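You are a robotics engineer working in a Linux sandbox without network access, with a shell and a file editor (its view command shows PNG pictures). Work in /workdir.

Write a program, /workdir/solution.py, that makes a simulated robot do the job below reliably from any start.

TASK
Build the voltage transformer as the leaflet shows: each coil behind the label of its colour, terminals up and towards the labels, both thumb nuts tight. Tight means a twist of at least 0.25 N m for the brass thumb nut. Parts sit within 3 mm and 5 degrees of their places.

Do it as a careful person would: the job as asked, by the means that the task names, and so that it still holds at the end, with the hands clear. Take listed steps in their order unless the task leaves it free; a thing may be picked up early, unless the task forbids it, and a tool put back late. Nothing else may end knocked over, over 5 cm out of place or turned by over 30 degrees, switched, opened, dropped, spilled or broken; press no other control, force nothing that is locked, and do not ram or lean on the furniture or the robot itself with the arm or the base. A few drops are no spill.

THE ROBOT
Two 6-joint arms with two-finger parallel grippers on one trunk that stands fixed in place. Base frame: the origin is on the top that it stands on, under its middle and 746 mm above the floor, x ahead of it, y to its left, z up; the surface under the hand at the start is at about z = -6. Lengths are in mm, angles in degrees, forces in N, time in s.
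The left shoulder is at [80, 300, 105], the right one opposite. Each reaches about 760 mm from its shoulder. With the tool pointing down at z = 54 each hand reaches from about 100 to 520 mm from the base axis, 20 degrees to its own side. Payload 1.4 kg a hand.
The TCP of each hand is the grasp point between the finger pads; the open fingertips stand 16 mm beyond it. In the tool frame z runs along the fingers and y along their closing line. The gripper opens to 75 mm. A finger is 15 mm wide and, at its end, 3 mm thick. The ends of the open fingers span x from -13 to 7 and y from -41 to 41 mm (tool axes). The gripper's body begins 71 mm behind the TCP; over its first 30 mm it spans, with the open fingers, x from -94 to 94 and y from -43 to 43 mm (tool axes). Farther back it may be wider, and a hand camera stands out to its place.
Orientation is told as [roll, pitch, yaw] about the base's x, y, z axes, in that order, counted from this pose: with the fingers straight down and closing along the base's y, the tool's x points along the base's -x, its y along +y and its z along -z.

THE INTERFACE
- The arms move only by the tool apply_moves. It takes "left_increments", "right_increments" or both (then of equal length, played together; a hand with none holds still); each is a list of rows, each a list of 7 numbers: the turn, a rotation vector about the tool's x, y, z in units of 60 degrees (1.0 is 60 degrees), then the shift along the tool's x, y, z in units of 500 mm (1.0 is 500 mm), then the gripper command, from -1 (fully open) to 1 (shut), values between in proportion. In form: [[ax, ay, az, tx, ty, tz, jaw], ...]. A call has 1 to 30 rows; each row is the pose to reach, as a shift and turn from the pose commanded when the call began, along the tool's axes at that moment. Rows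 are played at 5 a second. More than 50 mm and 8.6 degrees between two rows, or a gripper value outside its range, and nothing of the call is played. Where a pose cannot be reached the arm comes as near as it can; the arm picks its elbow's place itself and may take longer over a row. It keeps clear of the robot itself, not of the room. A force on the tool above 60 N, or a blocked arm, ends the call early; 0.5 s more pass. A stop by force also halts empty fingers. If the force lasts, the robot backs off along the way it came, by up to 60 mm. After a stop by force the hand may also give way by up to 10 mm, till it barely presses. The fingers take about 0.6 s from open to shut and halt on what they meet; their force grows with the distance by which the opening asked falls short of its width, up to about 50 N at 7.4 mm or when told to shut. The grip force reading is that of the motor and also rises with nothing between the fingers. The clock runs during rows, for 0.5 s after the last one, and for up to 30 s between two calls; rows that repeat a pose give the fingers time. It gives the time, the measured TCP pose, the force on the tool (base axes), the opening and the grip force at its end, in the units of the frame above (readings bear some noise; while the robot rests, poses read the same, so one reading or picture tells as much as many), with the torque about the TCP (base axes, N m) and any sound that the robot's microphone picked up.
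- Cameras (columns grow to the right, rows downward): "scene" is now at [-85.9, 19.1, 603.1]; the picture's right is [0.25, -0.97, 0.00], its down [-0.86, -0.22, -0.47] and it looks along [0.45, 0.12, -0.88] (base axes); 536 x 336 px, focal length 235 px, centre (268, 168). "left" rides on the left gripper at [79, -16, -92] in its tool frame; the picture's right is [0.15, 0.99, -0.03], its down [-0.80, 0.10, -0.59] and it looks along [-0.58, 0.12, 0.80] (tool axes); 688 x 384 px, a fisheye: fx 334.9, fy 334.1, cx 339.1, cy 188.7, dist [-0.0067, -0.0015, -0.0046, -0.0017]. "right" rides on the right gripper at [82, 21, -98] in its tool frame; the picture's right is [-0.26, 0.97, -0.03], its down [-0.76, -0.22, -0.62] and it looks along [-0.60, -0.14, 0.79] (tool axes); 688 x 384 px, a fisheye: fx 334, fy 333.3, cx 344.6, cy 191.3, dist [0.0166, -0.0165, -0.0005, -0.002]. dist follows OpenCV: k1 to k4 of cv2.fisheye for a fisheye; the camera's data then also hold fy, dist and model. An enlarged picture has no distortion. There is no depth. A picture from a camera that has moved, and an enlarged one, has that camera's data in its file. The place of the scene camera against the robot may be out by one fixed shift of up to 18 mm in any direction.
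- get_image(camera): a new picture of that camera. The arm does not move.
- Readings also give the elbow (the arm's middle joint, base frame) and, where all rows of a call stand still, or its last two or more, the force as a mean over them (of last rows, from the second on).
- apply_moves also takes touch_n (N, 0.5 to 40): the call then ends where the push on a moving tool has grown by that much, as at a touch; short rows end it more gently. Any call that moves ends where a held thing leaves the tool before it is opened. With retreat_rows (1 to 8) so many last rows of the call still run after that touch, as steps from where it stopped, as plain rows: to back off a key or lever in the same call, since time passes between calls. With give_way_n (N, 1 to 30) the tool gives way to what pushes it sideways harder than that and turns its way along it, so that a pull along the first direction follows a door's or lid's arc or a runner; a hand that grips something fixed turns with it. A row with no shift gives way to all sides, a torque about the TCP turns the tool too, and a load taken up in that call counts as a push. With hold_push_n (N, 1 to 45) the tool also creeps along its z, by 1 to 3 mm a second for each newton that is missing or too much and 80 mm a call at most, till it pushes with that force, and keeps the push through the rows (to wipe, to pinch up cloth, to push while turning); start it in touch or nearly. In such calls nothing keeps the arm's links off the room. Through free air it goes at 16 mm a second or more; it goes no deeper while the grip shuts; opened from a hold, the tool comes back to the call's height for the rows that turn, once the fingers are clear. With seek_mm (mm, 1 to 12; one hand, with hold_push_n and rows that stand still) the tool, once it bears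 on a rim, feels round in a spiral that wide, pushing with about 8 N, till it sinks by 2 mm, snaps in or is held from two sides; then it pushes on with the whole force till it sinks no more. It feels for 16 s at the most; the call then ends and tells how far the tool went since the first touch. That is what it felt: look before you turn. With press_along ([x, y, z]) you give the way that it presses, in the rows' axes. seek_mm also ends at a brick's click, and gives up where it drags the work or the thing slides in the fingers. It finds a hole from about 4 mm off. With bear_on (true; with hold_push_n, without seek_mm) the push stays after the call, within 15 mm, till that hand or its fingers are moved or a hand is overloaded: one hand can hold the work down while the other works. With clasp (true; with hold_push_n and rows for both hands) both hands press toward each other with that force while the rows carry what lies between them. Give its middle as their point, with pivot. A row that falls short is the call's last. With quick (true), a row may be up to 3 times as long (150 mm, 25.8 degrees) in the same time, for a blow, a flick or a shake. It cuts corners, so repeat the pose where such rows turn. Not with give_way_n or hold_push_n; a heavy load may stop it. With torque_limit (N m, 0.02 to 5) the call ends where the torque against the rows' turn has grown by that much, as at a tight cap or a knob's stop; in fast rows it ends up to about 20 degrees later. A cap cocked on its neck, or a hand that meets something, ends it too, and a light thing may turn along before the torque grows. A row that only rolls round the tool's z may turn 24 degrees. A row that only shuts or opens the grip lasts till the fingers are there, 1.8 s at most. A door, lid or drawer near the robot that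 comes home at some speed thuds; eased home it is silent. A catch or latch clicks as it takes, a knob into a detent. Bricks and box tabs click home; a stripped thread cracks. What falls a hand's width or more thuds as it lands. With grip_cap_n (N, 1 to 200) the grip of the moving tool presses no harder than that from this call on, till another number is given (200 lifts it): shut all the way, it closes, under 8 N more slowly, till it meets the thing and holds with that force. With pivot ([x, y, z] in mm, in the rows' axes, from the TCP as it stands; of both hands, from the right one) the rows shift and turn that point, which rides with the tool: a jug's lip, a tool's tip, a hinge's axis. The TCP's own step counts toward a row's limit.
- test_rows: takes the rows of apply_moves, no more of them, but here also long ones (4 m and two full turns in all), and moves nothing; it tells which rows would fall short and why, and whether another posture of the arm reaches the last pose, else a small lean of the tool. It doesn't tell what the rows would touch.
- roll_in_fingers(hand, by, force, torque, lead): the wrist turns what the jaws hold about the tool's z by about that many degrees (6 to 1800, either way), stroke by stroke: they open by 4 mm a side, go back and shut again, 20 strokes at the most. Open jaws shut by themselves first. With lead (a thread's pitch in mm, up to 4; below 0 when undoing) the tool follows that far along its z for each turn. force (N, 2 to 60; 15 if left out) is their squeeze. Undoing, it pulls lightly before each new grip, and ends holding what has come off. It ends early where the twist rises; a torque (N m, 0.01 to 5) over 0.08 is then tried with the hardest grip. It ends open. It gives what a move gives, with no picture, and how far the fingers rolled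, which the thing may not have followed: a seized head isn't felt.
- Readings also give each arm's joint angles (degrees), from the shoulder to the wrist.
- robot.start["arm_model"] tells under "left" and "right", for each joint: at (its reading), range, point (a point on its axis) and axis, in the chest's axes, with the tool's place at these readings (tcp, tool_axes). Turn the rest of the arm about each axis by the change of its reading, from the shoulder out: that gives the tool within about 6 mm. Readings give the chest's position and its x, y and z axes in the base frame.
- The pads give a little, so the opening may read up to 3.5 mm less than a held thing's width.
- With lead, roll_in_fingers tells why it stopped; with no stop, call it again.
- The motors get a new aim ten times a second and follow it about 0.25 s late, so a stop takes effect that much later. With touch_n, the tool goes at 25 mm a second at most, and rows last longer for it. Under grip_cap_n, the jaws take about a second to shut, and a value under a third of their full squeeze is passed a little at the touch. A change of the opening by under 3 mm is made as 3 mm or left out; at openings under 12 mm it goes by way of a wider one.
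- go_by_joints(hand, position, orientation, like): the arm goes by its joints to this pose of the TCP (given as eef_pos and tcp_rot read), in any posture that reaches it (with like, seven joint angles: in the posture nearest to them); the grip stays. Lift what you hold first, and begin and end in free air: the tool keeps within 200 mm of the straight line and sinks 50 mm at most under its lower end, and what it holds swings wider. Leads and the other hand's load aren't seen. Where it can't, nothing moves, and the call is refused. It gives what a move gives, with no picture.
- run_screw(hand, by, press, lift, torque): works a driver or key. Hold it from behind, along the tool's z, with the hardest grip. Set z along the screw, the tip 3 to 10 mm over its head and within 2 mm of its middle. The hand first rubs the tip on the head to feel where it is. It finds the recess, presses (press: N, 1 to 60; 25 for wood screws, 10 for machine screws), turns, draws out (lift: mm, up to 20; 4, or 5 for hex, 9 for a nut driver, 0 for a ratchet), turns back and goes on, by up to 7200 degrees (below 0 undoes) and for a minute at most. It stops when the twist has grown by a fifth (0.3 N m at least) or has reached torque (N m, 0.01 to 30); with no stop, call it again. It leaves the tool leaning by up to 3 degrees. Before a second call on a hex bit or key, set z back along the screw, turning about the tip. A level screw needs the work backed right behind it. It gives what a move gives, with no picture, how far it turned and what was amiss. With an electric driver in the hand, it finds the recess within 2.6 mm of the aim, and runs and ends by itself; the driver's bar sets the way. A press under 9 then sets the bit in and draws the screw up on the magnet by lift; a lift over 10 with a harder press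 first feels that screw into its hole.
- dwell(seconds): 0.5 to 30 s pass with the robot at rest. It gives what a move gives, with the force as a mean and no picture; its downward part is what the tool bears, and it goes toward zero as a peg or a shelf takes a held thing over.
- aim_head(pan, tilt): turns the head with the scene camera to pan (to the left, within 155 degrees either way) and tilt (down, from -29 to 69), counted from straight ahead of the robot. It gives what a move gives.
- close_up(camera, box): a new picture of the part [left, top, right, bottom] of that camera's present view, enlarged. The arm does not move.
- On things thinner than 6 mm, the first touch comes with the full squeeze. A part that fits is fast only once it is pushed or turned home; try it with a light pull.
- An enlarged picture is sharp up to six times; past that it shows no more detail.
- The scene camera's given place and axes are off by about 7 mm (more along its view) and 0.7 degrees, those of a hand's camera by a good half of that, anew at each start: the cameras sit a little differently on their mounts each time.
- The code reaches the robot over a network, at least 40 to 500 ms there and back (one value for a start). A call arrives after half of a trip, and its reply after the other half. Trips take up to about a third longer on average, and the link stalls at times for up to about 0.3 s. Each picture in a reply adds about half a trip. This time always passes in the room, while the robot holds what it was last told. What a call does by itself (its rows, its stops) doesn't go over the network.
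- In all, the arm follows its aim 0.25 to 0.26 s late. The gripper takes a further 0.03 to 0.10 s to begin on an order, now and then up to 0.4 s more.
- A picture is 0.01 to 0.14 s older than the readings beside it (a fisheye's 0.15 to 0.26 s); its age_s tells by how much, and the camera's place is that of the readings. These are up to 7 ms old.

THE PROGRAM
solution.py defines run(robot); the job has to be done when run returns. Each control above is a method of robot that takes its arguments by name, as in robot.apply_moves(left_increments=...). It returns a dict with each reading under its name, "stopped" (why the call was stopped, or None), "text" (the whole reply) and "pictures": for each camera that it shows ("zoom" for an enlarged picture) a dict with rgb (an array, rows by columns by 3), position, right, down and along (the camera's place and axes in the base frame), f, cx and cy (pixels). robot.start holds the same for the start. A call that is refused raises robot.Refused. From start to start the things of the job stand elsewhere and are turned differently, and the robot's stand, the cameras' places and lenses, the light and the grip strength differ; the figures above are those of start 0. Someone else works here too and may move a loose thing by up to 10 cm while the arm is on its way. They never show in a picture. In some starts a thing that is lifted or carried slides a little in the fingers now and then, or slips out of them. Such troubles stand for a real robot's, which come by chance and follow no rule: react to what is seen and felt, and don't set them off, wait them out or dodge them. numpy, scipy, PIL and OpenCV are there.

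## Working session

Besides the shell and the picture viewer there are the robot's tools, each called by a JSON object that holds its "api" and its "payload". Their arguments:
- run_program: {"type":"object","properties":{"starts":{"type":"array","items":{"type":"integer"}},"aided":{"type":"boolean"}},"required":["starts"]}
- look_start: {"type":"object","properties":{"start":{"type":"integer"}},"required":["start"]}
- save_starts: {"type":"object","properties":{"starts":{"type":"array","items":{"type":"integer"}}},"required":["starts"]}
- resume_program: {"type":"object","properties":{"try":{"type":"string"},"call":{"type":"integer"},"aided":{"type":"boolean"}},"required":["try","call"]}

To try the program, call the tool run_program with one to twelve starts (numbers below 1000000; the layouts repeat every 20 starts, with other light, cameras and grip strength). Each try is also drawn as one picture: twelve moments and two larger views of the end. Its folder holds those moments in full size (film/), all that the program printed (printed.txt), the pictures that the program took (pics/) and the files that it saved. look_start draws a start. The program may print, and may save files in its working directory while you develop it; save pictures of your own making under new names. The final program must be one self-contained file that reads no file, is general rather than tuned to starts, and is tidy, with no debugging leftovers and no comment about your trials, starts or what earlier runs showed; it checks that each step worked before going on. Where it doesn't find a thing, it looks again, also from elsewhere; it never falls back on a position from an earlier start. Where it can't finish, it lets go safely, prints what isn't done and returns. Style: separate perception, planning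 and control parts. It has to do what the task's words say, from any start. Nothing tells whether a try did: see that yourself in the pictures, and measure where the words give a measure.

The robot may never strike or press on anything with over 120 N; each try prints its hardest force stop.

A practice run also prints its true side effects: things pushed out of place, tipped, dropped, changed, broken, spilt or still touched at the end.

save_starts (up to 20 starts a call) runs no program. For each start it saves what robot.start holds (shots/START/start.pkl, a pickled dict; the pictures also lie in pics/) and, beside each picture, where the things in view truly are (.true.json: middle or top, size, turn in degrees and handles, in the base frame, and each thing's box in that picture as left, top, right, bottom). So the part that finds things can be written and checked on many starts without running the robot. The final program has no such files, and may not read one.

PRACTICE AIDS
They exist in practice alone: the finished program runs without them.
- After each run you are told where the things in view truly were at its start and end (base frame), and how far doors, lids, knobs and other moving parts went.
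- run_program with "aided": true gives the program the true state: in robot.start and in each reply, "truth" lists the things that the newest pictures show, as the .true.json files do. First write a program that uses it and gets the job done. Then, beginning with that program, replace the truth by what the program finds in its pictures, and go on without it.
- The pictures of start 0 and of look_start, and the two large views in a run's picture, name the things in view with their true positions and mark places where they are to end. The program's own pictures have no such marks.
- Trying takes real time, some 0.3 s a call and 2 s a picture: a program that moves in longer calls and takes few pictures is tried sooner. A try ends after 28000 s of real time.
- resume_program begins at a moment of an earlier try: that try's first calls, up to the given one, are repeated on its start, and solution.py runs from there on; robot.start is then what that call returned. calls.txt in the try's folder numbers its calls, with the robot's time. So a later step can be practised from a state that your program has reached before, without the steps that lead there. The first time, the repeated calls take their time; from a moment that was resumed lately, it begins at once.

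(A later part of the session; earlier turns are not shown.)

```bash
cd /workdir && cat src/g_plan.py
```

```text
# ======================================================================================
# Planning: clear paths, grips and the way of a part to its seat
# ======================================================================================

LEVERS = np.radians([450, 450, 380, 240, 180, 110])  # mm that the hand goes for a degree of each joint
FOLDED = [np.array([base, -back, back - 38.0, -20, 0, 0]) for base in (0, 20, -20) for back in (32, 24, 16)]
HOVER = STUD_TOP + 12  # height on the core at which a part is brought over the studs
APPROACH_SLACK, RELEASE_SLACK = 18.0, 9.0  # how much wider than a part the fingers open
SLIDES = {COLLAR: 54.0, RED_COIL: 44.0, BLUE_COIL: 44.0}  # how far a part may slide home by itself
LIGHT_PARTS = (COLLAR, BAR)  # these may be held off their middle
STROKE_OPENING, STROKE_STEP = 39.0, 6.0
DRAG_LENGTH = 60.0
CORE_REACH = 500.0  # how far from an arm the core may stand for parts to be brought over its studs


def distance_from_arms(pose):
    return min(norm((pose[:3, 3] - arm_root(side))[:2]) for side in SIDES)


def other(side):
    return "right" if side == "left" else "left"


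def folded_posture(world, side):
    """The posture in which the arm is out of the way, and off the walls."""
    return max(FOLDED, key=lambda joints: min(35, world.wall_gap(world.arms[side].bodies(joints, FULL_OPENING))))


class Clearance:
    """What one arm has to keep clear of, with the other arm where it is or else folded."""

    def __init__(self, world, side, but=None, folded=False):
        self.world, self.arm = world, world.arms[side]
        twin = world.arms[other(side)]
        self.obstacles = [(body, pose, 6.0) for body, pose in world.fixtures()]
        self.obstacles += [(body, pose, 18.0 if folded else 10.0) for body, pose in
                           twin.bodies(folded_posture(world, twin.side) if folded else twin.joints, twin.opening)]
        self.obstacles += [(thing.shape.body, world.pose(thing), 8.0 if thing.kind is LEAFLET else 0.0)
                           for thing in world.things if thing.place not in (None, side) and thing is not but]
        self.middles = np.array([carry(pose, body.middle) for body, pose, _ in self.obstacles])
        self.radii = np.array([body.radius + extra for body, _, extra in self.obstacles])

    def body_gap(self, body, pose, far):
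        near = norm(self.middles - carry(pose, body.middle), axis=1) < self.radii + body.radius + far
        for obstacle, where, extra in itertools.compress(self.obstacles, near):
            if body is not LINK_BODIES[0] or obstacle is not ARM_FOOT:
                far = body.gap(pose, obstacle, where, far + extra) - extra
        return far

    def gaps(self, joints, opening, far, in_transit=False):
        """Each link's distance from all else, then the arm's from the walls. The fingers may be at
        the table, except in transit."""
        bodies = self.arm.bodies(joints, opening)
        load = self.world.held_by(self.arm.side)
        if in_transit and load:
            bodies.append((load.shape.body, bodies[-1][1] @ load.local))
        gaps = np.array([self.body_gap(body, pose, far) for body, pose in bodies], float)
        for index, (body, pose) in enumerate(bodies[3:], 3):
            gaps[index] = body.gap(pose, *bodies[0], gaps[index])
            if in_transit or body is self.arm.palm:
                lowest = (body.points @ pose[2, :3]).min() + pose[2, 3]
                gaps[index] = min(gaps[index], lowest - self.world.table_height)
        return np.r_[gaps, min(far, self.world.wall_gap(bodies))]


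def plan_path(world, side, goal, opening, margin=22.0):
    """Joint postures that lead the arm to the goal in straight, clear legs, or None."""
    clearance, start = Clearance(world, side), world.arms[side].joints
    end_gaps = [(end, clearance.gaps(end, opening, margin + 2, True)) for end in (start, goal)]

    def spare(joints):
        needed = np.min([gaps - 1.5 + 0.1 * norm((joints - end) * LEVERS) for end, gaps in end_gaps], axis=0)
        needed[0] = min(needed[0], margin / 3)
        needed[-1] = min(gaps[-1] for _, gaps in end_gaps) - 6
        return (clearance.gaps(joints, opening, margin + 25, True) - np.minimum(needed, margin)).min()

    def is_clear(a, b):
        length, gone = norm((b - a) * LEVERS), 6.0
        while gone < length:
            room = spare(a + (b - a) * gone / length)
            if room < 0:
                return False
            gone += 10 + room
        return True

    if is_clear(start, goal):
        return [goal]
    random = np.random.default_rng(0)
    for count, scatter in ((40, 0.5), (120, 1.0)):
        shares = np.clip(random.uniform(-0.3, 1.3, (count, 1)) + random.normal(0, 0.2, (count, 6)), 0, 1)
        vias = start + (goal - start) * shares + scatter * random.normal(
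            (0, -16, -8, -4, 0, 0), (10, 14, 16, 12, 8, 8), (count, 6))
        vias = np.clip(vias, JOINT_LOW + 6, JOINT_HIGH - 6)
        nodes = np.array([start, goal, *(via for via in vias if spare(via) >= 0)])
        lengths = norm((nodes[:, None] - nodes) * LEVERS, axis=2) ** 1.15 + 1
        checked = set()
        while len(checked) < 8 * count:
            onward = dijkstra(lengths, indices=1, return_predecessors=True)[1]
            if onward[0] < 0:
                break
            route = [0]
            while route[-1] != 1:
                leg = route[-1], onward[route[-1]]
                if leg not in checked and not is_clear(*nodes[list(leg)]):
                    lengths[leg] = lengths[leg[::-1]] = np.inf
                checked.add(leg)
                if lengths[leg] == np.inf:
                    break
                route.append(leg[1])
            else:
                return list(nodes[route[1:]])
    return None


@dataclass(frozen=True, eq=False)
class Grip:
    pose: np.ndarray  # of the tool, in the part's frame
    width: float
    cost: float = 0.0


def grips_of(kind, rest=np.eye(4), slanting=False):
    """The ways to hold a part that lies so: fingers on two sides, tilted about their closing line.
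    In a slanting grip that line isn't level, which gets a part out of a tight corner."""
    corners = kind.shape.body.points
    corners = carry(rest, corners[corners[:, 2] <= COIL_HEIGHT])
    low, high = corners.min(axis=0), corners.max(axis=0)
    foot = inverse(rest) @ shift(*(low + high)[:2] / 2)
    spots = np.mgrid[-30:8:0.5, -14:17:0.5].reshape(2, -1).T
    sides = ConvexHull(PAD).equations
    pad = np.insert(spots[(spots @ sides[:, :2].T + sides[:, 2] <= 0.2).all(axis=1)], 1, 0, axis=1)
    grips = []
    for yaw in range(0, 360 // kind.symmetry if abs(rest[2, 2]) > 0.5 else 360, 90):
        length, width = (high - low)[[1, 0] if yaw % 180 else [0, 1]]
        steepest = min(18.0, math.degrees((high[2] - 5) / (width + APPROACH_SLACK / 2)))
        if not 20 < width < FULL_OPENING - 12 or (slanting and steepest < 6):
            continue
        for slant, tilt, aside in itertools.product(both(steepest) if slanting else (0,),
                                                    range(-48, 67, 12 if slanting else 6),
                                                    (0, *both(0.28 * length)) if kind in LIGHT_PARTS else (0,)):
            lean = turn(slant * X) @ turn(-tilt * Y) @ DOWN
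            points = carry(lean, pad)
            height = max(1.5 + abs(lean[2, 1]) * (width + APPROACH_SLACK) / 2, high[2] - 22) - points[:, 2].min()
            x, y, _ = points[points[:, 2] + height < high[2]].mean(axis=0)
            grips.append(Grip(foot @ turn(yaw * Z) @ shift(aside - x, -y, height) @ lean, width,
                              (tilt / 50) ** 2 + abs(aside) / 30))
    return grips


def lowest(points, poses):
    """For each pose, the height of the lowest of the points."""
    return (poses[..., 2, :3] @ points.T).min(axis=-1) + poses[..., 2, 3]


def backed_off(tools, share=1.0, rise=None):
    """The tool poses at a share of their way out: straight up by a rise, else up and along the fingers."""
    tools = np.array(tools)
    tools[..., :3, 3] += share * (48 * unit(Z - tools[..., :3, 2]) if rise is None else rise * Z)
    return tools


def room_at(arm, tools):
    """How many degrees the arm's joints have to spare at the tool poses."""
    return joint_room(arm.motors_for(arm.joints_for(tools)))


def way_off_leaflet(world, side):
    """If the hand is close beside the leaflet and can slide off along it: the tool pose to go to."""
    if not world.leaflet.place:
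        return None
    arm, pose = world.arms[side], world.pose(world.leaflet)
    outward = pose[:3, 0] * np.sign(carry(inverse(pose), arm.tool[:3, 3])[0])
    tools = np.array([shift(*length * outward) @ arm.tool for length in np.linspace(20, 110, 6)])
    if arm.palm.gap(arm.tool, LEAFLET.shape.body, pose, 50) >= 50 or room_at(arm, tools).min() < 0:
        return None
    clearance = Clearance(world, side, world.leaflet)
    gap = min(clearance.gaps(joints, FULL_OPENING, 30)[1:-1].min() for joints in arm.joints_for(tools))
    return tools[-1] if gap > 25 else None


def free_radius(world, part, spots):
    """How far each spot on the table is from its edge and from all things but the part."""
    radius = -world.overhang(spots)
    for body, pose in world.fixtures() + [(thing.shape.body, world.pose(thing))
                                          for thing in world.lying() if thing is not part]:
        local = carry(inverse(pose), np.c_[spots, np.full(len(spots), world.table_height + 5)])
        radius = np.minimum(radius, norm(local - np.clip(local, body.low, body.high), axis=1))
    return radius


def spread_out(points, merit, spacing, count):
    """The best of the points, no two of them nearer than the spacing."""
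    chosen, merit = [], np.array(merit, float)
    while len(chosen) < count and merit.max(initial=-np.inf) > -np.inf:
        chosen.append(points[merit.argmax()])
        merit[norm(points - chosen[-1], axis=1) < spacing] = -np.inf
    return chosen


def free_spots(world, part, count):
    """Places on the table where the part can be set down."""
    spots = np.mgrid[80:560:20, -420:421:20].reshape(2, -1).T
    radius = np.minimum(free_radius(world, part, spots), 130)
    merit = np.where(radius > part.shape.body.radius + 20, radius - 0.1 * np.abs(spots[:, 1]), -np.inf)
    return spread_out(spots, merit, 65, count)


def vantages(world, point, count):
    """Postures in which a free hand's camera sees the point, from directions well apart."""
    cameras = shift(*point) @ np.array([
        turn(yaw * Z) @ turn(lean * Y) @ shift(z=distance) @ DOWN @ turn(roll * Z)
        for yaw, lean, distance, roll in itertools.product(range(0, 360, 30), (25, 45, 65), (220, 320, 450),
                                                           range(0, 360, 30))])
    options = [(norm(camera[:3, 3] - point) / 200 - min(room, 20) / 20, side, camera)
               for side, arm in world.arms.items() if not world.held_by(side)
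               for camera, room in zip(cameras, room_at(arm, cameras @ inverse(arm.mount))) if room > 3]
    clearances = {side: Clearance(world, side, folded=True) for side in SIDES}
    chosen, sights = [], []
    for _, side, camera in sorted(options, key=lambda option: option[0]):
        if len(chosen) < count and all(angle_between(camera[:3, 2], sight) > 45 for sight in sights):
            clearance = clearances[side]
            joints = clearance.arm.joints_for(camera @ inverse(clearance.arm.mount))
            if (clearance.gaps(joints, FULL_OPENING, 40, True)[1:].min() >= 30
                    and not any(solid.hides(carry(inverse(pose), [point]), carry(inverse(pose), camera[:3, 3]), 0)
                                for body, pose, _ in clearance.obstacles for solid in body.solids)):
                chosen.append((side, joints))
                sights.append(camera[:3, 2])
    return chosen


@dataclass
class Hold:
    """An arm holding a part at one pose."""
    side: str
    grip: Grip
    pose: np.ndarray
    rise: float  # how far the way out leads straight up, or None on the table
    is_seat: bool
    short_by: float  # how far above a seat the fingers have to let go

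    @property
    def tool(self):
        return self.pose @ shift(z=self.short_by) @ self.grip.pose


def likeness(failures, side, tools):
    """What it costs that tool poses resemble those of failed attempts, each of them (side, tool)."""
    cost = np.zeros(len(tools))
    for failed_side, failed in failures:
        if failed_side == side:
            apart = norm(tools[:, :3, 3] - failed[:3, 3], axis=1) / 50
            turned = norm(tools[:, :3, :3] - failed[:3, :3], axis=(1, 2)) / 0.4
            cost += np.exp(-apart ** 2) * (0.5 + np.exp(-turned ** 2))
    return cost


class Router:
    """Finds how a part gets to its seat, set down and taken anew on the way where need be."""

    REGRIP_COST = 5.0

    def __init__(self, world, part, seat, failures):
        self.world, self.part, self.failures = world, part, failures
        self.clearances = {side: Clearance(world, side, part, folded=True) for side in SIDES}
        self.rests = part.kind.rests if part.tumbled else part.kind.rests[:1]
        hands = [[(side, grip) for slanting in (False, True) for grip in grips_of(part.kind, rest, slanting)
                  for side in SIDES] for rest in self.rests]
        self.hands = sum(hands, [])
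        self.held = len(self.hands) if part.place in SIDES else None  # the index of the present grip
        if self.held:
            self.hands.append((part.place, Grip(inverse(part.local), world.arms[part.place].opening + 2)))
        self.rises = {0: HOVER - seat[2, 3]}  # at the stations on the core, the way up past the studs
        if part.place == "core":
            self.rises[1] = HOVER - part.local[2, 3]
        self.ways = np.array([turn(yaw * Z) for yaw in np.arange(0, 360, 360 / part.kind.symmetry)])
        self.stations, self.short_by = [], {}
        self.costs = np.zeros((0, len(self.hands), len(self.ways)))
        self.add_stations([world.pose(world.core) @ seat])
        self.add_stations([world.pose(part)])
        if self.held:
            self.costs[1] = np.inf
        if part.tumbled or part.loose:
            self.costs[0, len(hands[0]):] = np.inf

    def add_stations(self, poses):
        """Rates each hand, grip and way round at these poses of the part by the joints' room."""
        rise = self.rises.get(len(self.stations))
        costs = np.full((len(poses), *self.costs.shape[1:]), np.inf)
        for index, (side, grip) in enumerate(self.hands):
            tools = np.reshape(poses, (-1, 1, 4, 4)) @ (self.ways @ grip.pose)
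            pads = np.vstack([np.insert(PAD, 1, y, axis=1) for y in both((grip.width + APPROACH_SLACK) / 2)])
            floor = self.world.table_height + (-6 if index == self.held else 0.5)
            fair = (lowest(pads, tools) > floor) & (tools[..., 2, 2] < -0.3)
            fair &= np.abs(tools[..., 2, 1]) < (0.5 if self.stations else 0.1)
            tools = tools[fair]
            room = room_at(self.world.arms[side], np.array([tools, backed_off(tools, 1, rise)])).min(axis=0)
            cost = grip.cost / 2 + 4 * np.exp(-room.clip(0) / 5) + 6 * np.abs(tools[:, 2, 1])
            if not self.stations and self.part.kind in COILS:  # from low down, it hides the core from the hand
                cost += 0.7 * (np.degrees(np.arcsin(-tools[:, 2, 0])) - 40).clip(0)
            costs[:, index][fair] = np.where(room > 1.5, cost + likeness(self.failures, side, tools), np.inf)
        self.stations += poses
        self.costs = np.concatenate([self.costs, costs])

    def add_free_spots(self):
        self.add_stations([self.world.on_table(*spot, yaw) @ rest
                           for spot in free_spots(self.world, self.part, 12 if self.part.tumbled else 24)
                           for rest in self.rests
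                           for yaw in range(0, 360 // self.part.kind.symmetry if abs(rest[2, 2]) > 0.5 else 360, 30)])

    def check(self, station, hand, way):
        """Adds what obstacles cost to one rating."""
        side, grip = self.hands[hand]
        clearance = self.clearances[side]
        tool = self.stations[station] @ self.ways[way] @ grip.pose
        rise, slack = self.rises.get(station), APPROACH_SLACK if station else RELEASE_SLACK
        gap, short_by, cost = 20.0, np.inf, 0.0
        for share in (1, 0.5, 0) if rise is None else np.linspace(1, 0, pieces(rise, 6) + 1):
            pose = backed_off(tool, share, rise) if share else shift(z=2 if station else 4) @ tool
            here = clearance.gaps(clearance.arm.joints_for(pose), grip.width + slack, gap).min()
            if not station and here < 8 and short_by <= SLIDES.get(self.part.kind, 0):
                break
            gap, short_by = here, 0 if station else share * rise
            if gap < 2:
                cost = np.inf
                break
        self.short_by[station, hand, way] = short_by
        self.costs[station, hand, way] += cost + short_by / 15 + 4 * math.exp(-max(gap, 0) / 5)

    def hold(self, station, hand, way):
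        return Hold(*self.hands[hand], self.stations[station] @ self.ways[way], self.rises.get(station),
                    station == 0, self.short_by[station, hand, way])

    def cheapest(self):
        """The best route by the present ratings, as (station, hand, way) in order."""
        best = self.costs.min(axis=2)
        holding, links = best[0], []
        for _ in range(3):
            lying = best[1:] + holding
            via = best[1:] + lying.min(axis=1, keepdims=True) + self.REGRIP_COST
            links.append((np.where(via.min(axis=0) < holding, 1 + via.argmin(axis=0), 0), lying.argmin(axis=1)))
            holding = np.minimum(holding, via.min(axis=0))
        hand = self.held or np.argmin(best[1] + holding)
        route = [] if self.held else [(1, hand)]
        for next_station, next_hand in reversed(links):
            station = next_station[hand]
            if station:
                route += [(station, hand), (station, next_hand[station - 1])]
                hand = route[-1][1]
        return [(*stop, self.costs[stop].argmin()) for stop in route + [(0, hand)]]

    def next_hold(self, is_allowed):
        """The first hold of the best route that begins with an allowed one, or None."""
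        while True:
            route = self.cheapest()
            cost = sum(self.costs[stop] for stop in route)
            unchecked = [stop for stop in route if stop not in self.short_by]
            if cost > self.REGRIP_COST and len(self.stations) == 2:
                self.add_free_spots()
            elif cost == np.inf:
                return None
            elif unchecked:
                self.check(*min(unchecked))
            elif is_allowed(self.hold(*route[0])):
                trace("route", self.part.kind.name, round(cost, 1), len(self.short_by), [(self.hands[h][0], self.stations[s][:2, 3].round(), round(angle_between(self.hands[h][1].pose[:3, 0], Z) - 90), round(self.costs[s, h, w], 1), round(self.short_by[s, h, w]), round(angle_between(self.hands[h][1].pose[:3, 1], Z) - 90)) for s, h, w in route])
                return self.hold(*route[0])
            else:
                self.costs[route[0]] = np.inf

    def is_beyond_reach(self):
        return np.isinf(self.costs[1]).all()

    def resting_place(self):
        """A hold in which the held part can be set down."""
        self.add_free_spots()
        costs = self.costs[1:, self.held]
        while costs.min() < np.inf:
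            station, way = np.unravel_index(costs.argmin(), costs.shape)
            stop = station + 1, self.held, way
            if stop in self.short_by:
                return self.hold(*stop)
            self.check(*stop)
        raise Setback(f"there is no place for the {self.part.kind.name}")


def longest_run(flags):
    """The indices of the longest unbroken row of true flags round a circle."""
    breaks = np.flatnonzero(~np.r_[False, flags, flags, False])
    best = np.diff(breaks).argmax()
    return np.arange(breaks[best], breaks[best + 1] - 1) % len(flags)


def plan_stroke(world, nut, seat, failures):
    """How to turn a nut on its stud: (side, grip at the stroke's middle, half its angle), or None."""
    ways = np.array([turn(yaw * Z) for yaw in np.arange(0, 360, STROKE_STEP)])
    rises = np.array([shift(z=height) for height in (0, THREAD_LENGTH, THREAD_LENGTH + 20)])
    clearances = {side: Clearance(world, side, nut, folded=True) for side in SIDES}
    options = []
    for side, grip in itertools.product(SIDES, grips_of(NUT)):
        grips = shift(z=2) @ ways @ grip.pose
        tools = world.pose(world.core) @ seat @ grips
        fair = room_at(world.arms[side], rises[:, None] @ tools).min(axis=0) > 3
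        cost = 40 * grip.cost + 20 * likeness(failures, side, tools).max()
        options.append((min(180, STROKE_STEP * len(longest_run(fair))) - cost, cost, side, grips, tools, fair))
    best, stroke = -np.inf, None
    for hope, cost, side, grips, tools, fair in sorted(options, key=lambda option: -option[0]):
        if hope > best:
            fair[fair] = [(clearances[side].gaps(joints, STROKE_OPENING, 8) > (6, 6, 6, 5, 2.5, 6)).all()
                          for joints in world.arms[side].joints_for(tools[fair])]
            run = longest_run(fair)
            half = min(90, STROKE_STEP * ((len(run) - 1) // 2))
            if half > 0 and 2 * half - cost > best:
                best, stroke = 2 * half - cost, (side, grips[run[len(run) // 2]], half)
    return stroke


@functools.lru_cache(maxsize=None)
def hooks(height):
    """Tool poses that put a flat side of the shut fingertips behind a part of that height, whose
    far side is at the origin and faces +x; and what each costs for being tight or shallow."""
    points = np.vstack([solid.ribs(1.0) for solid in finger_body(0).solids])
    tools, costs = [], []
    for tilt, roll, ease in itertools.product(range(-30, 64, 3), range(0, 360, 90), (1.0, 0.5, 0.0)):
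        lean = turn(-tilt * Y) @ turn(roll * Z) @ DOWN
        fingers = carry(lean, points)
        z = np.interp(ease, (0, 1), (0.65 * height, max(2.5, 0.3 * height))) - fingers[:, 2].min()
        beside = fingers[fingers[:, 2] + z < height]
        tools.append(shift(1 + 6 * ease - beside[:, 0].min(), -beside[:, 1].mean(), z) @ lean)
        costs.append(3 * (1 - ease) + (tilt / 50) ** 2 + (0 if roll % 180 else 2))
    return np.array(tools), np.array(costs)


def drag_holds(world, thing, pull):
    """Tool poses in which a hand can draw the thing that way, and their costs. The bare core is
    held by the top of a limb, which is as wide as the yoke."""
    pose = world.pose(thing)
    if thing is world.core:
        return np.array([pose @ shift(x, 0, LIMB_TOP - YOKE_HEIGHT) @ turn(yaw * Z) @ grip.pose
                         for grip in grips_of(YOKE) for x in both(LIMB_X) for yaw in range(0, 360, 90)]), 0.0
    frame = world.on_table(*carry(pose, thing.shape.body.middle)[:2], heading(-pull))
    outline = carry(inverse(frame) @ pose, thing.shape.body.points)
    tools, costs = hooks(round(outline[:, 2].max()))
    return frame @ shift(outline[np.abs(outline[:, 1]) < 25, 0].max()) @ tools, costs


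def plan_drags(world, thing, failures):
    """Ways to draw a thing towards the middle of the arms' range, the best first: (side, tool pose, shift)."""
    outline, is_core = carry(world.pose(thing), thing.shape.body.points[::3]), thing is world.core
    options = []
    for (side, arm), slant in itertools.product(world.arms.items(), range(-60, 61, 6)):
        pull = DRAG_LENGTH * turn((heading((300, 150 * SIDES[side], 0) - outline.mean(axis=0)) + slant) * Z)[:3, 0]
        lane = free_radius(world, thing, np.vstack([outline + k * pull / 3 for k in (1, 2, 3)])[:, :2]).min()
        tools, costs = drag_holds(world, thing, pull)
        rooms = room_at(arm, np.array([tools, backed_off(tools), shift(*pull) @ tools])).min(axis=0)
        costs = (costs + 4 * np.exp(-rooms.clip(0) / 5) + likeness(failures, side, tools)
                 + 4 * math.exp(-max(lane, 0) / 15) + abs(slant) / 40)
        fair = (rooms > 0.8) & (lane > 3) & (lowest(arm.palm.points, tools) > world.table_height + 4)
        options += [(cost, side, tool, pull) for cost, tool in zip(costs[fair], tools[fair])]
    clearances = {side: Clearance(world, side, None if is_core else thing, folded=True) for side in SIDES}
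    opening = LIMB_WIDTH + APPROACH_SLACK if is_core else 0
    options.sort(key=lambda option: option[0])
    for upper_arm, (_, side, tool, pull) in itertools.product((4, -2, -8, -12), options):
        poses = [tool, backed_off(tool)] + [shift(*k * pull / 2) @ tool for k in (1, 2) if not is_core]
        if all((clearances[side].gaps(joints, opening, 8) > (upper_arm, 4, 4, 4, 3, 4)).all()
               for joints in world.arms[side].joints_for(np.array(poses))):
            yield side, tool, pull
```

```bash
cd /workdir && cat src/h_control.py
```

```text
# ======================================================================================
# Control: moving the arms
# ======================================================================================

HARDEST, SPINNING_SQUEEZE = 200.0, 15.0  # N
STICTION = np.array([0.03, 0.2, 0.15, 0.55, 0.42, 0.42])  # how far a command has to lead to move each joint
TIGHT = 0.42  # N m: the 0.25 that the job asks for, and a margin for the rough reading


class Setback(Exception):
    """A step went wrong in a way that a new attempt may mend."""


class NoPath(Setback):
    """The arm can't get to a posture, and hasn't moved."""


class Arm:
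    """Drives one arm to true poses, making up for its learnt errors, its sag and its friction."""

    def __init__(self, robot, world, side, aims):
        self.robot, self.world, self.side, self.state = robot, world, side, world.arms[side]
        self.aims = aims  # the motor angles last commanded, of both arms
        self.lead = np.zeros(6)  # how far the command has to lie beyond the wanted motor angles
        self.wanted = self.state.motors
        self.opening = FULL_OPENING
        self.reading = robot.start

    def rows(self, aims, opening):
        """Motor angles as the rows of one call."""
        back = inverse(link_poses(self.aims[self.side])[-1])
        twists = np.array([to_twist(back @ link_poses(aim)[-1]) for aim in aims])
        for before, vector in zip(twists[:, :3], twists[1:, :3]):
            if norm(vector - before) > 180:
                vector -= 360 * unit(vector)
        rows = np.insert(twists / np.repeat([60, 500], 3), 6, 1 - 2 * opening / FULL_OPENING, axis=1)
        return {self.side + "_increments": rows.tolist()}

    def reaches(self, tool):
        """Whether the robot, which keeps clear of itself, would take the tool there and a little to all sides."""
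        tools = np.array([backed_off(tool)] + [shift(*4 * way) @ tool for way in (X, Y, -X, -Y)])
        ends = self.state.motors_for(self.state.joints_for(tools)).clip(JOINT_LOW, JOINT_HIGH)
        aims = np.vstack([np.linspace(self.aims[self.side], ends[0], 12), ends[1:]])
        text = self.robot.test_rows(**self.rows(aims, self.opening))["text"]
        short = re.search(r"fall short: row ([\d, ]+)", text)
        if short: trace("guard", self.side, ends[1].round(), text[:130])
        return not short or int(short[1].split(",")[-1]) <= 12

    def send(self, aims, opening, **options):
        """Plays one call; tells what kept the arm from its end, if anything."""
        self.reading = self.robot.apply_moves(**self.rows(aims, opening), **options)
        self.world.take(self.reading)
        self.aims[self.side], self.opening = aims[-1], opening
        if self.reading["stopped"]:
            self.aims.update({side: arm.motors for side, arm in self.world.arms.items()})
        elif "out of reach" in self.reading["text"] and norm((aims[-1] - self.lead - self.state.motors) * LEVERS) > 12:
            self.aims[self.side], self.lead = self.state.motors, np.zeros(6)
            return "the arm doesn't get there"
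        return self.reading["stopped"]

    def aims_along(self, path, step):
        """Motor angles for rows that lead through the postures, at most step mm apart."""
        aims, self.wanted, flank = [self.aims[self.side]], self.state.motors, 0.0
        for joints in path:
            before, self.wanted = self.wanted, self.state.motors_for(joints)
            if joint_room(self.wanted) < -2 or joints[2] < STRAIGHT_ELBOW + 0.1:
                raise NoPath("that is out of the arm's reach")
            flank = np.clip(flank + (self.wanted - before) / 0.2, -1, 1)
            aim = np.clip(self.wanted + self.lead + flank * STICTION, JOINT_LOW, JOINT_HIGH)
            tools = [link_poses(between)[-1] for between in np.linspace(aims[-1], aim, 5)]
            twists = 4 * np.array([to_twist(inverse(a) @ b) for a, b in zip(tools, tools[1:])])
            count = max(pieces(norm(twists[:, :3], axis=1).max(), 7.0), pieces(norm(twists[:, 3:], axis=1).max(), step))
            aims += list(np.linspace(aims[-1], aim, count + 1)[1:])
        return aims[1:]

    def follow(self, path, step=30.0, rest=2, **options):
        aims = self.aims_along(path, step)
        aims += aims[-1:] * rest
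        for rows in np.array_split(aims, pieces(len(aims), 30)):
            stop = self.send(rows, self.opening, **options)
            load = self.world.held_by(self.side)
            if load and (self.state.opening < 8 or "left the tool" in (stop or "")):
                trace("SLIP", load.kind.name, self.world.pose(load)[:3, 3])
                self.world.lose(load)
                raise Setback(f"the {load.kind.name} slipped out of the fingers")
            if stop:
                raise Setback(stop)

    def travel(self, goal, short_by=0.0):
        """Goes to a posture on a clear path, or stops that far before its end."""
        path = plan_path(self.world, self.side, goal, max(self.opening, self.state.opening))
        if path is None:
            raise NoPath("the arm has no clear path")
        path.insert(0, self.state.joints)
        gone = np.cumsum([0, *norm(np.diff(path, axis=0) * LEVERS, axis=1)])
        end = gone[-1] - short_by
        if end > 0:
            last = np.array([np.interp(end, gone, angles) for angles in np.transpose(path)])
            self.follow(path[1:np.searchsorted(gone, end)] + [last])
            trace("travel lag", self.lag())

    def glide(self, tool, step=8.0, rest=2, **options):
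        """Moves the tool on a straight line."""
        here = self.state.tool
        count = pieces(norm(tool[:3, 3] - here[:3, 3]), 15)
        tools = np.array([blend(here, tool, share) for share in np.linspace(0, 1, count + 1)[1:]])
        self.follow(self.state.joints_for(tools), step, rest, **options)

    @contextlib.contextmanager
    def excursion(self):
        """Brings the tool straight back to where it is now, whatever happens in between."""
        tool = self.state.tool
        try:
            yield
        finally:
            self.glide(tool, 10)

    def lag(self):
        """By what shift the tool has come to rest short of where it was sent."""
        return (link_poses(self.wanted)[-1] - link_poses(self.state.motors)[-1])[:3, 3]

    def learn_lead(self, gain=0.7, bearing=False):
        """Makes up for the last move's lag in the next. While bearing on something, not in height."""
        wanted = self.wanted
        if bearing:
            wanted = solve_joints(shift(z=-self.lag()[2]) @ link_poses(wanted)[-1])
        self.lead = np.clip(self.lead + gain * (wanted - self.state.motors), -6, 6)

    def settle(self, tool, tolerance=1.2):
        for _ in range(5):
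            self.glide(tool)
            self.learn_lead()
            if norm(self.lag() * (1, 1, 1.5)) < tolerance:
                break

    def twist(self, point):
        """The moment on the tool about the upright through the point, in N m."""
        lever = (self.state.tool[:3, 3] - point) / 1000
        return self.reading[self.side + "_moment"][2] + np.cross(lever, self.reading[self.side + "_wrist_force"])[2]

    def open(self, opening):
        self.send([self.aims[self.side]] * 4, min(opening, FULL_OPENING))

    def shut(self, force):
        self.send([self.aims[self.side]] * 7, 0.0, grip_cap_n=force)

    def grasp(self, width, force):
        """Shuts the fingers on something that wide, or else opens them again."""
        opening = self.opening
        self.shut(force)
        trace("width", self.state.opening, self.reading[self.side + "_finger_force"])
        if not -8 < self.state.opening - width < 3:
            self.open(opening)
            raise Setback("the fingers missed their hold")

    def fold(self):
        """Takes the arm out of the way. As rows count from the last command, that is then set anew."""
        goal = folded_posture(self.world, self.side)
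        if norm((self.state.joints - goal) * LEVERS) < 25:
            return
        self.lead = np.zeros(6)
        self.travel(goal)
        tool = shift(*arm_root(self.side)) @ link_poses(self.aims[self.side])[-1] @ DOWN
        with contextlib.suppress(self.robot.Refused):
            self.reading = self.robot.go_by_joints(
                hand=self.side, position=tool[:3, 3].tolist(), like=self.reading[self.side + "_joint angles"],
                orientation=Rotation.from_matrix(tool[:3, :3]).as_euler("xyz", degrees=True).tolist())
            self.world.take(self.reading)
            trace("resync", self.lag(), self.reading["stopped"])


class Wrench:
    """A hand that turns a thumb nut on its stud. Angles count clockwise from a stroke's middle."""

    def __init__(self, arm, nut, seat, grip, half_stroke):
        self.arm, self.world, self.nut, self.seat = arm, arm.world, nut, seat
        self.grip, self.half_stroke = grip, half_stroke
        self.angle, self.step = 0.0, 10.0
        self.idle_twist = 0.1  # what the turning hand reads with nothing in it

    @property
    def height(self):
        return self.world.off_seat(self.nut, self.seat)[5]

    def tool(self, angle):
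        return self.world.pose(self.world.core) @ self.seat @ shift(z=self.height) @ turn(-angle * Z) @ self.grip

    def sweep(self, end):
        """Turns the hand to that angle and gives the twist that it reads there."""
        angles = np.linspace(self.angle, end, pieces(abs(end - self.angle), 6.5) + 1)[1:]
        self.angle = end
        self.arm.follow(self.arm.state.joints_for(np.array([self.tool(angle) for angle in angles])))
        return self.arm.twist(self.world.pose(self.nut)[:3, 3])

    def swing_back(self):
        self.sweep(-self.half_stroke)
        self.arm.learn_lead(0.4)

    @contextlib.contextmanager
    def gripping(self, force):
        self.arm.shut(force)
        try:
            yield
        finally:
            self.arm.open(STROKE_OPENING)

    def spin(self):
        """A stroke with a grip so light that it slips once the nut is down."""
        with self.gripping(SPINNING_SQUEEZE):
            self.sweep(self.half_stroke)
        self.nut.local = shift(z=-THREAD_PITCH * self.half_stroke / 180) @ self.nut.local

    def tighten(self):
        """A stroke in small steps with the hardest grip; tells whether the nut is tight."""
        twists = [0.0]
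        with self.gripping(HARDEST):
            while self.angle < self.half_stroke and np.mean(twists[-2:]) < self.idle_twist + TIGHT + 0.05:
                twists.append(self.sweep(min(self.half_stroke, self.angle + self.step)))
                if twists[-1] > self.idle_twist + 0.12:
                    self.step = 3.0
        trace("twists", np.array(twists))
        if twists[-1] < self.idle_twist + TIGHT:
            return False
        end = self.angle
        self.idle_twist = np.mean([self.sweep(end - back) for back in (9, 6, 3, 0)][2:])
        trace("idle", self.idle_twist)
        return np.mean(twists[-2:]) > self.idle_twist + TIGHT
```

```bash
cd /workdir && cat src/i_job.py
```

```text
# ======================================================================================
# Control: the steps of the job
# ======================================================================================

SQUEEZE = {COLLAR: 30.0, RED_COIL: 35.0, BLUE_COIL: 35.0}  # N; the other parts take the hardest grip
ATTEMPTS = 12
HEAD_AIMS = ((0, 58), (40, 55), (-40, 55))


class Fitter:
    def __init__(self, robot):
        self.robot = robot
        self.world = World(robot.start)
        self.eyes = Eyes(robot, self.world)
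        aims = {side: arm.motors for side, arm in self.world.arms.items()}
        self.arms = {side: Arm(robot, self.world, side, aims) for side in SIDES}
        self.trying, self.failures = [], []  # each as (side, tool pose)

    def use(self, side):
        """The arm, with the other one out of its way."""
        self.arms[other(side)].fold()
        return self.arms[side]

    # Looking round

    def take_bearings(self, side, count=2):
        """Measures the nearest things in the hand camera's view, which tells where the arm is."""
        things = sorted((thing for thing in self.world.lying() if thing.kind is not LEAFLET),
                        key=lambda thing: norm(self.eyes.seen_by(side, thing)()[:3, 3]) / thing.shape.body.radius ** 0.5)
        for thing in things:
            if count and self.eyes.follow(thing, side):
                count -= 1

    def look_round(self, fallen):
        for pan, tilt in HEAD_AIMS:
            if self.world.lost():
                self.eyes.aim_head(pan, tilt)
                self.eyes.search("scene", fallen)
        self.eyes.aim_head(*HEAD_AIMS[0])

    def views_of(self, point, count):
        """Takes a hand's camera to one view of the point after another, and tells which hand's."""
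        for side, joints in vantages(self.world, point, count):
            with contextlib.suppress(NoPath):
                arm = self.use(side)
                arm.opening = FULL_OPENING
                arm.travel(joints)
                self.take_bearings(side, 1)
                yield side

    def find(self, thing):
        world, eyes = self.world, self.eyes
        fallen = thing is not world.core
        self.look_round(fallen)
        if thing.place:
            middle = carry(world.pose(thing), thing.shape.body.middle)
            for side in self.views_of(middle + thing.shape.body.radius * Z, 2 * fallen):
                if eyes.identify_at(thing, side, middle[:2], fallen):
                    break
            return
        for spot in eyes.blind_spots(thing):
            for side in self.views_of(spot, 2):
                eyes.search(side, fallen)
                if thing.place:
                    return
        raise Setback(f"the {thing.kind.name} is nowhere to be seen")

    def find_on_core(self, part, seat):
        """Looks for a part that was lost over its seat at all heights of the limb or stud."""
        world = self.world
        if part.last_seen is None:
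            return False
        last = inverse(world.pose(world.core) @ seat) @ part.last_seen
        if norm(last[:2, 3]) > 20:
            return False
        quarter = 90 * round(heading(last[:3, 0]) / 90)
        top = carry(world.pose(world.core) @ seat, (STUD_TOP - seat[2, 3] + 2) * Z)
        for side in itertools.chain(SIDES, self.views_of(top, 3)):
            for height in np.arange(0, STUD_TOP - seat[2, 3] + 6, 12):
                part.place, part.local = "core", seat @ shift(z=height) @ turn(quarter * Z)
                if self.eyes.compare(part, side):
                    return True
                part.place = None
        return False

    def take_stock(self):
        """Folds the arms and checks that all things are still where they were."""
        for arm in self.arms.values():
            arm.fold()
        for thing in self.world.lying():
            if thing.kind is not LEAFLET and self.eyes.follow(thing, "scene") is False:
                self.world.lose(thing)

    def survey(self):
        """Finds what the arms have to keep clear of, before they move."""
        self.eyes.search("scene")
        self.eyes.survey_table()
        if not self.world.leaflet.place:
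            self.look_round(False)
        self.eyes.aim_head(*HEAD_AIMS[0])
        for side in SIDES:
            self.eyes.measure_mount(side)
            self.take_bearings(side)

    def leave_start(self):
        for side, arm in self.arms.items():
            tool = way_off_leaflet(self.world, side)
            if tool is not None:
                arm.glide(tool, 15, 0)
            arm.fold()

    def get_ready(self):
        """Finds the things and learns the errors of both arms; tells on which side the red label is."""
        world = self.world
        world.place_walls()
        self.leave_start()
        self.look_round(False)
        world.place_walls()
        if not world.core.place:
            self.find(world.core)
        for side, arm in self.arms.items():
            toward = np.clip(heading(world.pose(world.core)[:3, 3] - arm_root(side)), -50, 50)
            for wrist in ((-15, 20, 35), (-25, -20, -35)):
                joints = np.array([toward, -15, 0, *wrist])
                with contextlib.suppress(NoPath):
                    if Clearance(world, side).gaps(joints, FULL_OPENING, 20, True).min() > 10:
                        arm.travel(joints)
                        self.take_bearings(side)
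                        if world.lost():
                            self.eyes.search(side)
            arm.fold()
        return self.read_labels()

    def read_labels(self):
        """1 if the red label is at the core's +x end, else -1."""
        world = self.world
        for camera in itertools.chain(["scene"], self.views_of(carry(world.pose(world.core), (0, LABEL_YS[0], 20)), 4)):
            self.see_lying(world.core, camera, False)
            if abs(world.red_side) >= 8:
                return np.sign(world.red_side)
        raise Setback("the labels can't be seen")

    # Taking and setting down

    def see_lying(self, thing, camera, sure=True):
        """Checks that the thing is where it was; tells whether the camera can see it."""
        seen = self.eyes.compare(thing, camera) if thing.place == "core" else self.eyes.follow(thing, camera)
        if seen is False:
            self.world.lose(thing)
            raise Setback(f"the {thing.kind.name} isn't where it was")
        if seen is None and sure:
            raise Setback(f"the {camera} camera can't see the {thing.kind.name}")
        return bool(seen)

    def see_held(self, part):
        part.loose = all(self.eyes.inspect(part, part.place, play=play) is False for play in (1, 3))
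        if part.loose:
            raise Setback(f"it can't be seen how the {part.kind.name} sits in the fingers")

    def approach(self, thing, side, grip, opening, rise=None):
        """Takes the open hand, by sight, to where its way in to the grip on the thing begins."""
        arm = self.use(side)
        arm.lead, arm.opening = np.zeros(6), min(opening, FULL_OPENING)
        for short_by in (70, 0):
            arm.travel(arm.state.joints_for(backed_off(self.world.pose(thing) @ grip, 1, rise)), short_by)
            self.see_lying(thing, side, not short_by)
        arm.learn_lead()
        return arm

    def close_in(self, thing, arm, grip, rise=None):
        for share in (0.2,) if rise is None else (0.7, 0.4, 0.15):
            arm.settle(backed_off(self.world.pose(thing) @ grip, share, rise), 3.0)
            self.see_lying(thing, arm.side, False)
        arm.settle(self.world.pose(thing) @ grip)

    def pick(self, part, hold):
        grip = inverse(self.world.pose(part)) @ hold.pose @ hold.grip.pose
        arm = self.approach(part, hold.side, grip, hold.grip.width + APPROACH_SLACK, hold.rise)
        with arm.excursion():
            self.close_in(part, arm, grip, hold.rise)
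            arm.grasp(hold.grip.width, SQUEEZE.get(part.kind, HARDEST))
            part.place, part.local = arm.side, inverse(hold.grip.pose)
            arm.glide(shift(z=10) @ arm.state.tool, 4, 0)
        arm.learn_lead()
        self.see_held(part)

    def set_down(self, part, hold):
        world, arm = self.world, self.use(hold.side)
        arm.travel(arm.state.joints_for(backed_off(hold.pose @ inverse(part.local))))
        arm.learn_lead()
        self.take_bearings(arm.side, 1)
        self.eyes.inspect(part, arm.side)
        tool = hold.pose @ inverse(part.local)
        with arm.excursion():
            arm.settle(shift(z=8) @ tool, 2.5)
            arm.glide(shift(z=-2.5) @ tool, 3)
            world.lay(part, world.pose(part), 3.0)
            arm.open(hold.grip.width + APPROACH_SLACK)
            arm.lead = np.zeros(6)
        self.see_lying(part, arm.side, False)

    def drag(self, thing):
        """Draws a thing that is out of reach over the table: the core by a limb, a part from behind."""
        world = self.world
        for side, tool, pull in itertools.islice(plan_drags(world, thing, self.failures), 150):
            if all(map(self.use(side).reaches, (tool, shift(*pull) @ tool))):
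                break
        else:
            raise Setback(f"no hand gets at the {thing.kind.name}")
        trace("drag", side, tool[:3, 3], pull, world.arms[side].joints_for(tool))
        self.trying = [(side, tool)]
        opening = LIMB_WIDTH + APPROACH_SLACK if thing is world.core else 0
        grip = inverse(world.pose(thing)) @ tool
        arm = self.approach(thing, side, grip, opening)
        self.close_in(thing, arm, grip)
        tool = world.pose(thing) @ grip
        try:
            if opening:
                arm.grasp(LIMB_WIDTH, HARDEST)
            for share in np.linspace(0, 1, 7)[1:]:
                arm.glide(shift(*share * pull) @ tool, 4)
                trace("dragging", arm.lag(), arm.reading[side + "_wrist_force"])
                if not opening:
                    arm.learn_lead(0.5)
        finally:
            world.lay(thing, arm.state.tool @ inverse(grip), 8.0)
            if opening:
                arm.glide(arm.state.tool)
                arm.open(opening)
            arm.glide(backed_off(arm.state.tool, 1.6, None if opening else 25))
        self.see_lying(thing, side)

    # Fitting

    def tool_over(self, part, seat, height):
        return self.world.pose(self.world.core) @ shift(z=height) @ seat @ inverse(part.local)

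    def bring_over(self, part, seat):
        """Takes the held part over the studs. Where it hides the core from the hand, the head checks both."""
        arm, core, height = self.use(part.place), self.world.core, HOVER - seat[2, 3]
        for short_by in (60, 0):
            arm.travel(arm.state.joints_for(self.tool_over(part, seat, height)), short_by)
            arm.learn_lead()
            self.see_held(part)
            if not self.see_lying(core, arm.side, False):
                self.see_lying(core, "scene", False)
                self.eyes.follow(part, "scene")
        arm.settle(self.tool_over(part, seat, height), 4.0)

    def steer(self, part, seat, height, bearing):
        """Moves the held part to that height over the seat; gives the twist by which it is then off the seat."""
        arm = self.arms[part.place]
        arm.glide(self.tool_over(part, seat, height), 2 if bearing else 8)
        arm.learn_lead(0.6, bearing)
        if not self.eyes.compare(part, arm.side):
            self.see_held(part)
            self.see_lying(self.world.core, arm.side, False)
        off = self.world.off_seat(part, seat)
        trace("lower", off, "goal %.1f" % height, "lag", arm.lag(), arm.reading[arm.side + "_wrist_force"])
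        return off

    def line_up(self, part, seat, mouth):
        """Brings the part just over the mouth, the height at which it meets the limb or stud."""
        off = self.world.off_seat(part, seat)
        for tries in range(14):
            miss = norm(off[3:5]) + (0 if part.kind is NUT else 0.4 * abs(off[2]))
            if off[5] < mouth + 4 and (miss < 0.45 + 0.12 * tries or off[5] < mouth + 0.8):
                return
            off = self.steer(part, seat, mouth + max(2, 0.3 * (off[5] - mouth)), False)
        raise Setback(f"the {part.kind.name} can't be lined up")

    def enter(self, part, seat, mouth):
        """Gets the part past the mouth. New landings vary the distance, which the camera tells least well."""
        sight = -unit(inverse(self.eyes.seen_by(part.place, part)())[:2, 3])
        for landing in range(7):
            aim = seat @ shift(*1.8 * math.sin(2.4 * landing) * sight)
            self.line_up(part, aim, mouth)
            self.see_lying(self.world.core, part.place)
            height = mouth
            for _ in range(4):
                height = self.steer(part, aim, min(height, mouth) - 3.5, True)[5]
                if height < mouth - 3:
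                    return
            self.steer(part, aim, mouth + 6, False)
        raise Setback(f"the {part.kind.name} doesn't go on")

    def sink(self, part, seat, end):
        """Slides the part down to about that height over its seat. As it is guided, what it seems
        to be off by beyond its play is the camera's error."""
        off, stalls = self.world.off_seat(part, seat), 0
        while off[5] > end + 2 + min(stalls, 3):
            height, error = off[5], off[3:5] - off[3:5].clip(*both(SEAT_PLAY))
            off = self.steer(part, seat @ shift(*error), max(end - 1.5, height - 8) - stalls, True)
            off[3:5] += error
            stalls = stalls + 1 if off[5] > height - 1 else 0
            if stalls > 5:
                raise Setback(f"the {part.kind.name} sticks")

    def put_on(self, part, hold):
        world, arm = self.world, self.arms[hold.side]
        seat = inverse(world.pose(world.core)) @ hold.pose
        self.bring_over(part, seat)
        rest = THREAD_LENGTH if part.kind is NUT else 0.0
        with arm.excursion():
            self.enter(part, seat, (LIMB_TOP if part.kind in SLIDES else STUD_TOP) - seat[2, 3])
            self.sink(part, seat, max(rest, hold.short_by))
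            part.place, part.local = "core", shift(z=rest) @ seat
            arm.open(hold.grip.width + RELEASE_SLACK)
            arm.lead = np.zeros(6)
            seen = self.eyes.compare(part, arm.side)
            trace("seated", part.kind.name, seen, world.off_seat(part, seat))
            if not seen:
                world.lose(part)

    def screw_down(self, nut, seat):
        stroke = plan_stroke(self.world, nut, seat, self.failures)
        if stroke is None:
            raise Setback("no hand can turn the thumb nut")
        side, grip, half_stroke = stroke
        trace("stroke", side, half_stroke, angle_between(grip[:3, 0], Z) - 90)
        arm = self.use(side)
        wrench = Wrench(arm, nut, seat, grip, half_stroke)
        self.trying = [(side, wrench.tool(0))]
        arm.lead, arm.opening = np.zeros(6), STROKE_OPENING
        arm.travel(arm.state.joints_for(shift(z=20) @ wrench.tool(0)))
        self.see_lying(self.world.core, side, False)
        with arm.excursion():
            arm.settle(wrench.tool(0), 2.0)
            self.eyes.compare(nut, side)
            free_turn = 360 * (wrench.height / THREAD_PITCH + 0.5)
            for turned in np.arange(0, free_turn + 1500, 2 * half_stroke):
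                wrench.swing_back()
                self.eyes.compare(nut, side)
                trace("screw", self.world.off_seat(nut, seat)[3:], arm.lag())
                if wrench.height > 0.45 and turned < free_turn:
                    wrench.spin()
                elif wrench.tighten() and wrench.height < 2:
                    wrench.sweep(0)
                    return
        raise Setback("the thumb nut doesn't get tight")

    def is_seated(self, part, seat):
        if part.place != "core":
            return False
        off = inverse(seat) @ part.local
        highest = 2.5 + (THREAD_LENGTH if part.kind is NUT else 0)
        return norm(off[:2, 3]) < 2.5 and -2.5 < off[2, 3] < highest and angle_between(off[:3, 2], Z) < 5

    def advance(self, part, seat):
        """Does the next thing that brings the part nearer to being fitted."""
        world = self.world
        self.trying = []
        if not world.core.place:
            self.find(world.core)
        elif not part.place:
            if not self.find_on_core(part, seat):
                self.find(part)
        elif self.is_seated(part, seat):
            if part.kind is NUT:
                self.screw_down(part, seat)
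            world.fasten(part, seat)
        elif world.core.shape is CORE.shape and part.place == "table" and distance_from_arms(world.pose(world.core)) > CORE_REACH:
            self.drag(world.core)
        else:
            self.move_on(part, seat)

    def move_on(self, part, seat):
        """Does the first leg of the part's route to its seat."""
        router = Router(self.world, part, seat, self.failures)
        hold = router.next_hold(lambda hold: self.use(hold.side).reaches(hold.tool))
        if hold is None:
            if part.place == "table" and router.is_beyond_reach():
                return self.drag(part)
            raise Setback(f"the {part.kind.name} has no way to its seat")
        self.trying = [(hold.side, hold.pose @ hold.grip.pose)]
        if part.place not in SIDES:
            self.pick(part, hold)
        elif hold.is_seat:
            self.put_on(part, hold)
        else:
            self.set_down(part, hold)

    def fit(self, part, seat):
        world = self.world
        checkpoint(self, "fit", part.kind, seat)
        self.take_stock()
        if part.place and world.lost():
            self.eyes.search("scene")
        for _ in range(12):
            self.advance(part, seat)
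            if part not in world.things:
                return
        raise Setback("it gets no further")

    def persist(self, task, step, *arguments):
        """Does a step, anew after each setback."""
        self.failures = []
        for _ in range(ATTEMPTS):
            self.trying = []
            try:
                return step(*arguments)
            except (Setback, self.robot.Refused) as setback:
                print(f"Setback in {task}: {setback}")
                self.failures += self.trying
        raise Setback(f"{task} failed")

    def build(self):
        world = self.world
        self.survey()
        red = self.persist("getting ready", self.get_ready)
        for step in STEPS:
            seats = [(kind, shift(red * x, 0, z)) for kind, x, z in step]
            for kind, seat in sorted(seats, key=lambda item: -distance_from_arms(world.pose(world.core) @ item[1])):
                part = min((thing for thing in world.things if thing.kind is kind), key=lambda thing: not thing.place)
                self.persist(f"fitting the {kind.name}", self.fit, part, seat)

    def stand_clear(self):
        """Sets down what the hands still hold and takes them out of the way."""
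        for side, arm in self.arms.items():
            part = self.world.held_by(side)
            try:
                if part:
                    self.set_down(part, Router(self.world, part, np.eye(4), []).resting_place())
                arm.fold()
            except (Setback, self.robot.Refused) as setback:
                print(f"The {side} hand isn't clear: {setback}")


def run(robot):
    fitter = Fitter(robot)
    try:
        fitter.build()
        print("The transformer is built and both thumb nuts are tight.")
    except (Setback, robot.Refused) as setback:
        left = ", ".join(thing.kind.name for thing in fitter.world.things if thing.kind not in (LEAFLET, CORE))
        print(f"Stopped, as {setback}. Not fitted: {left}.")
    finally:
        fitter.stand_clear()
```

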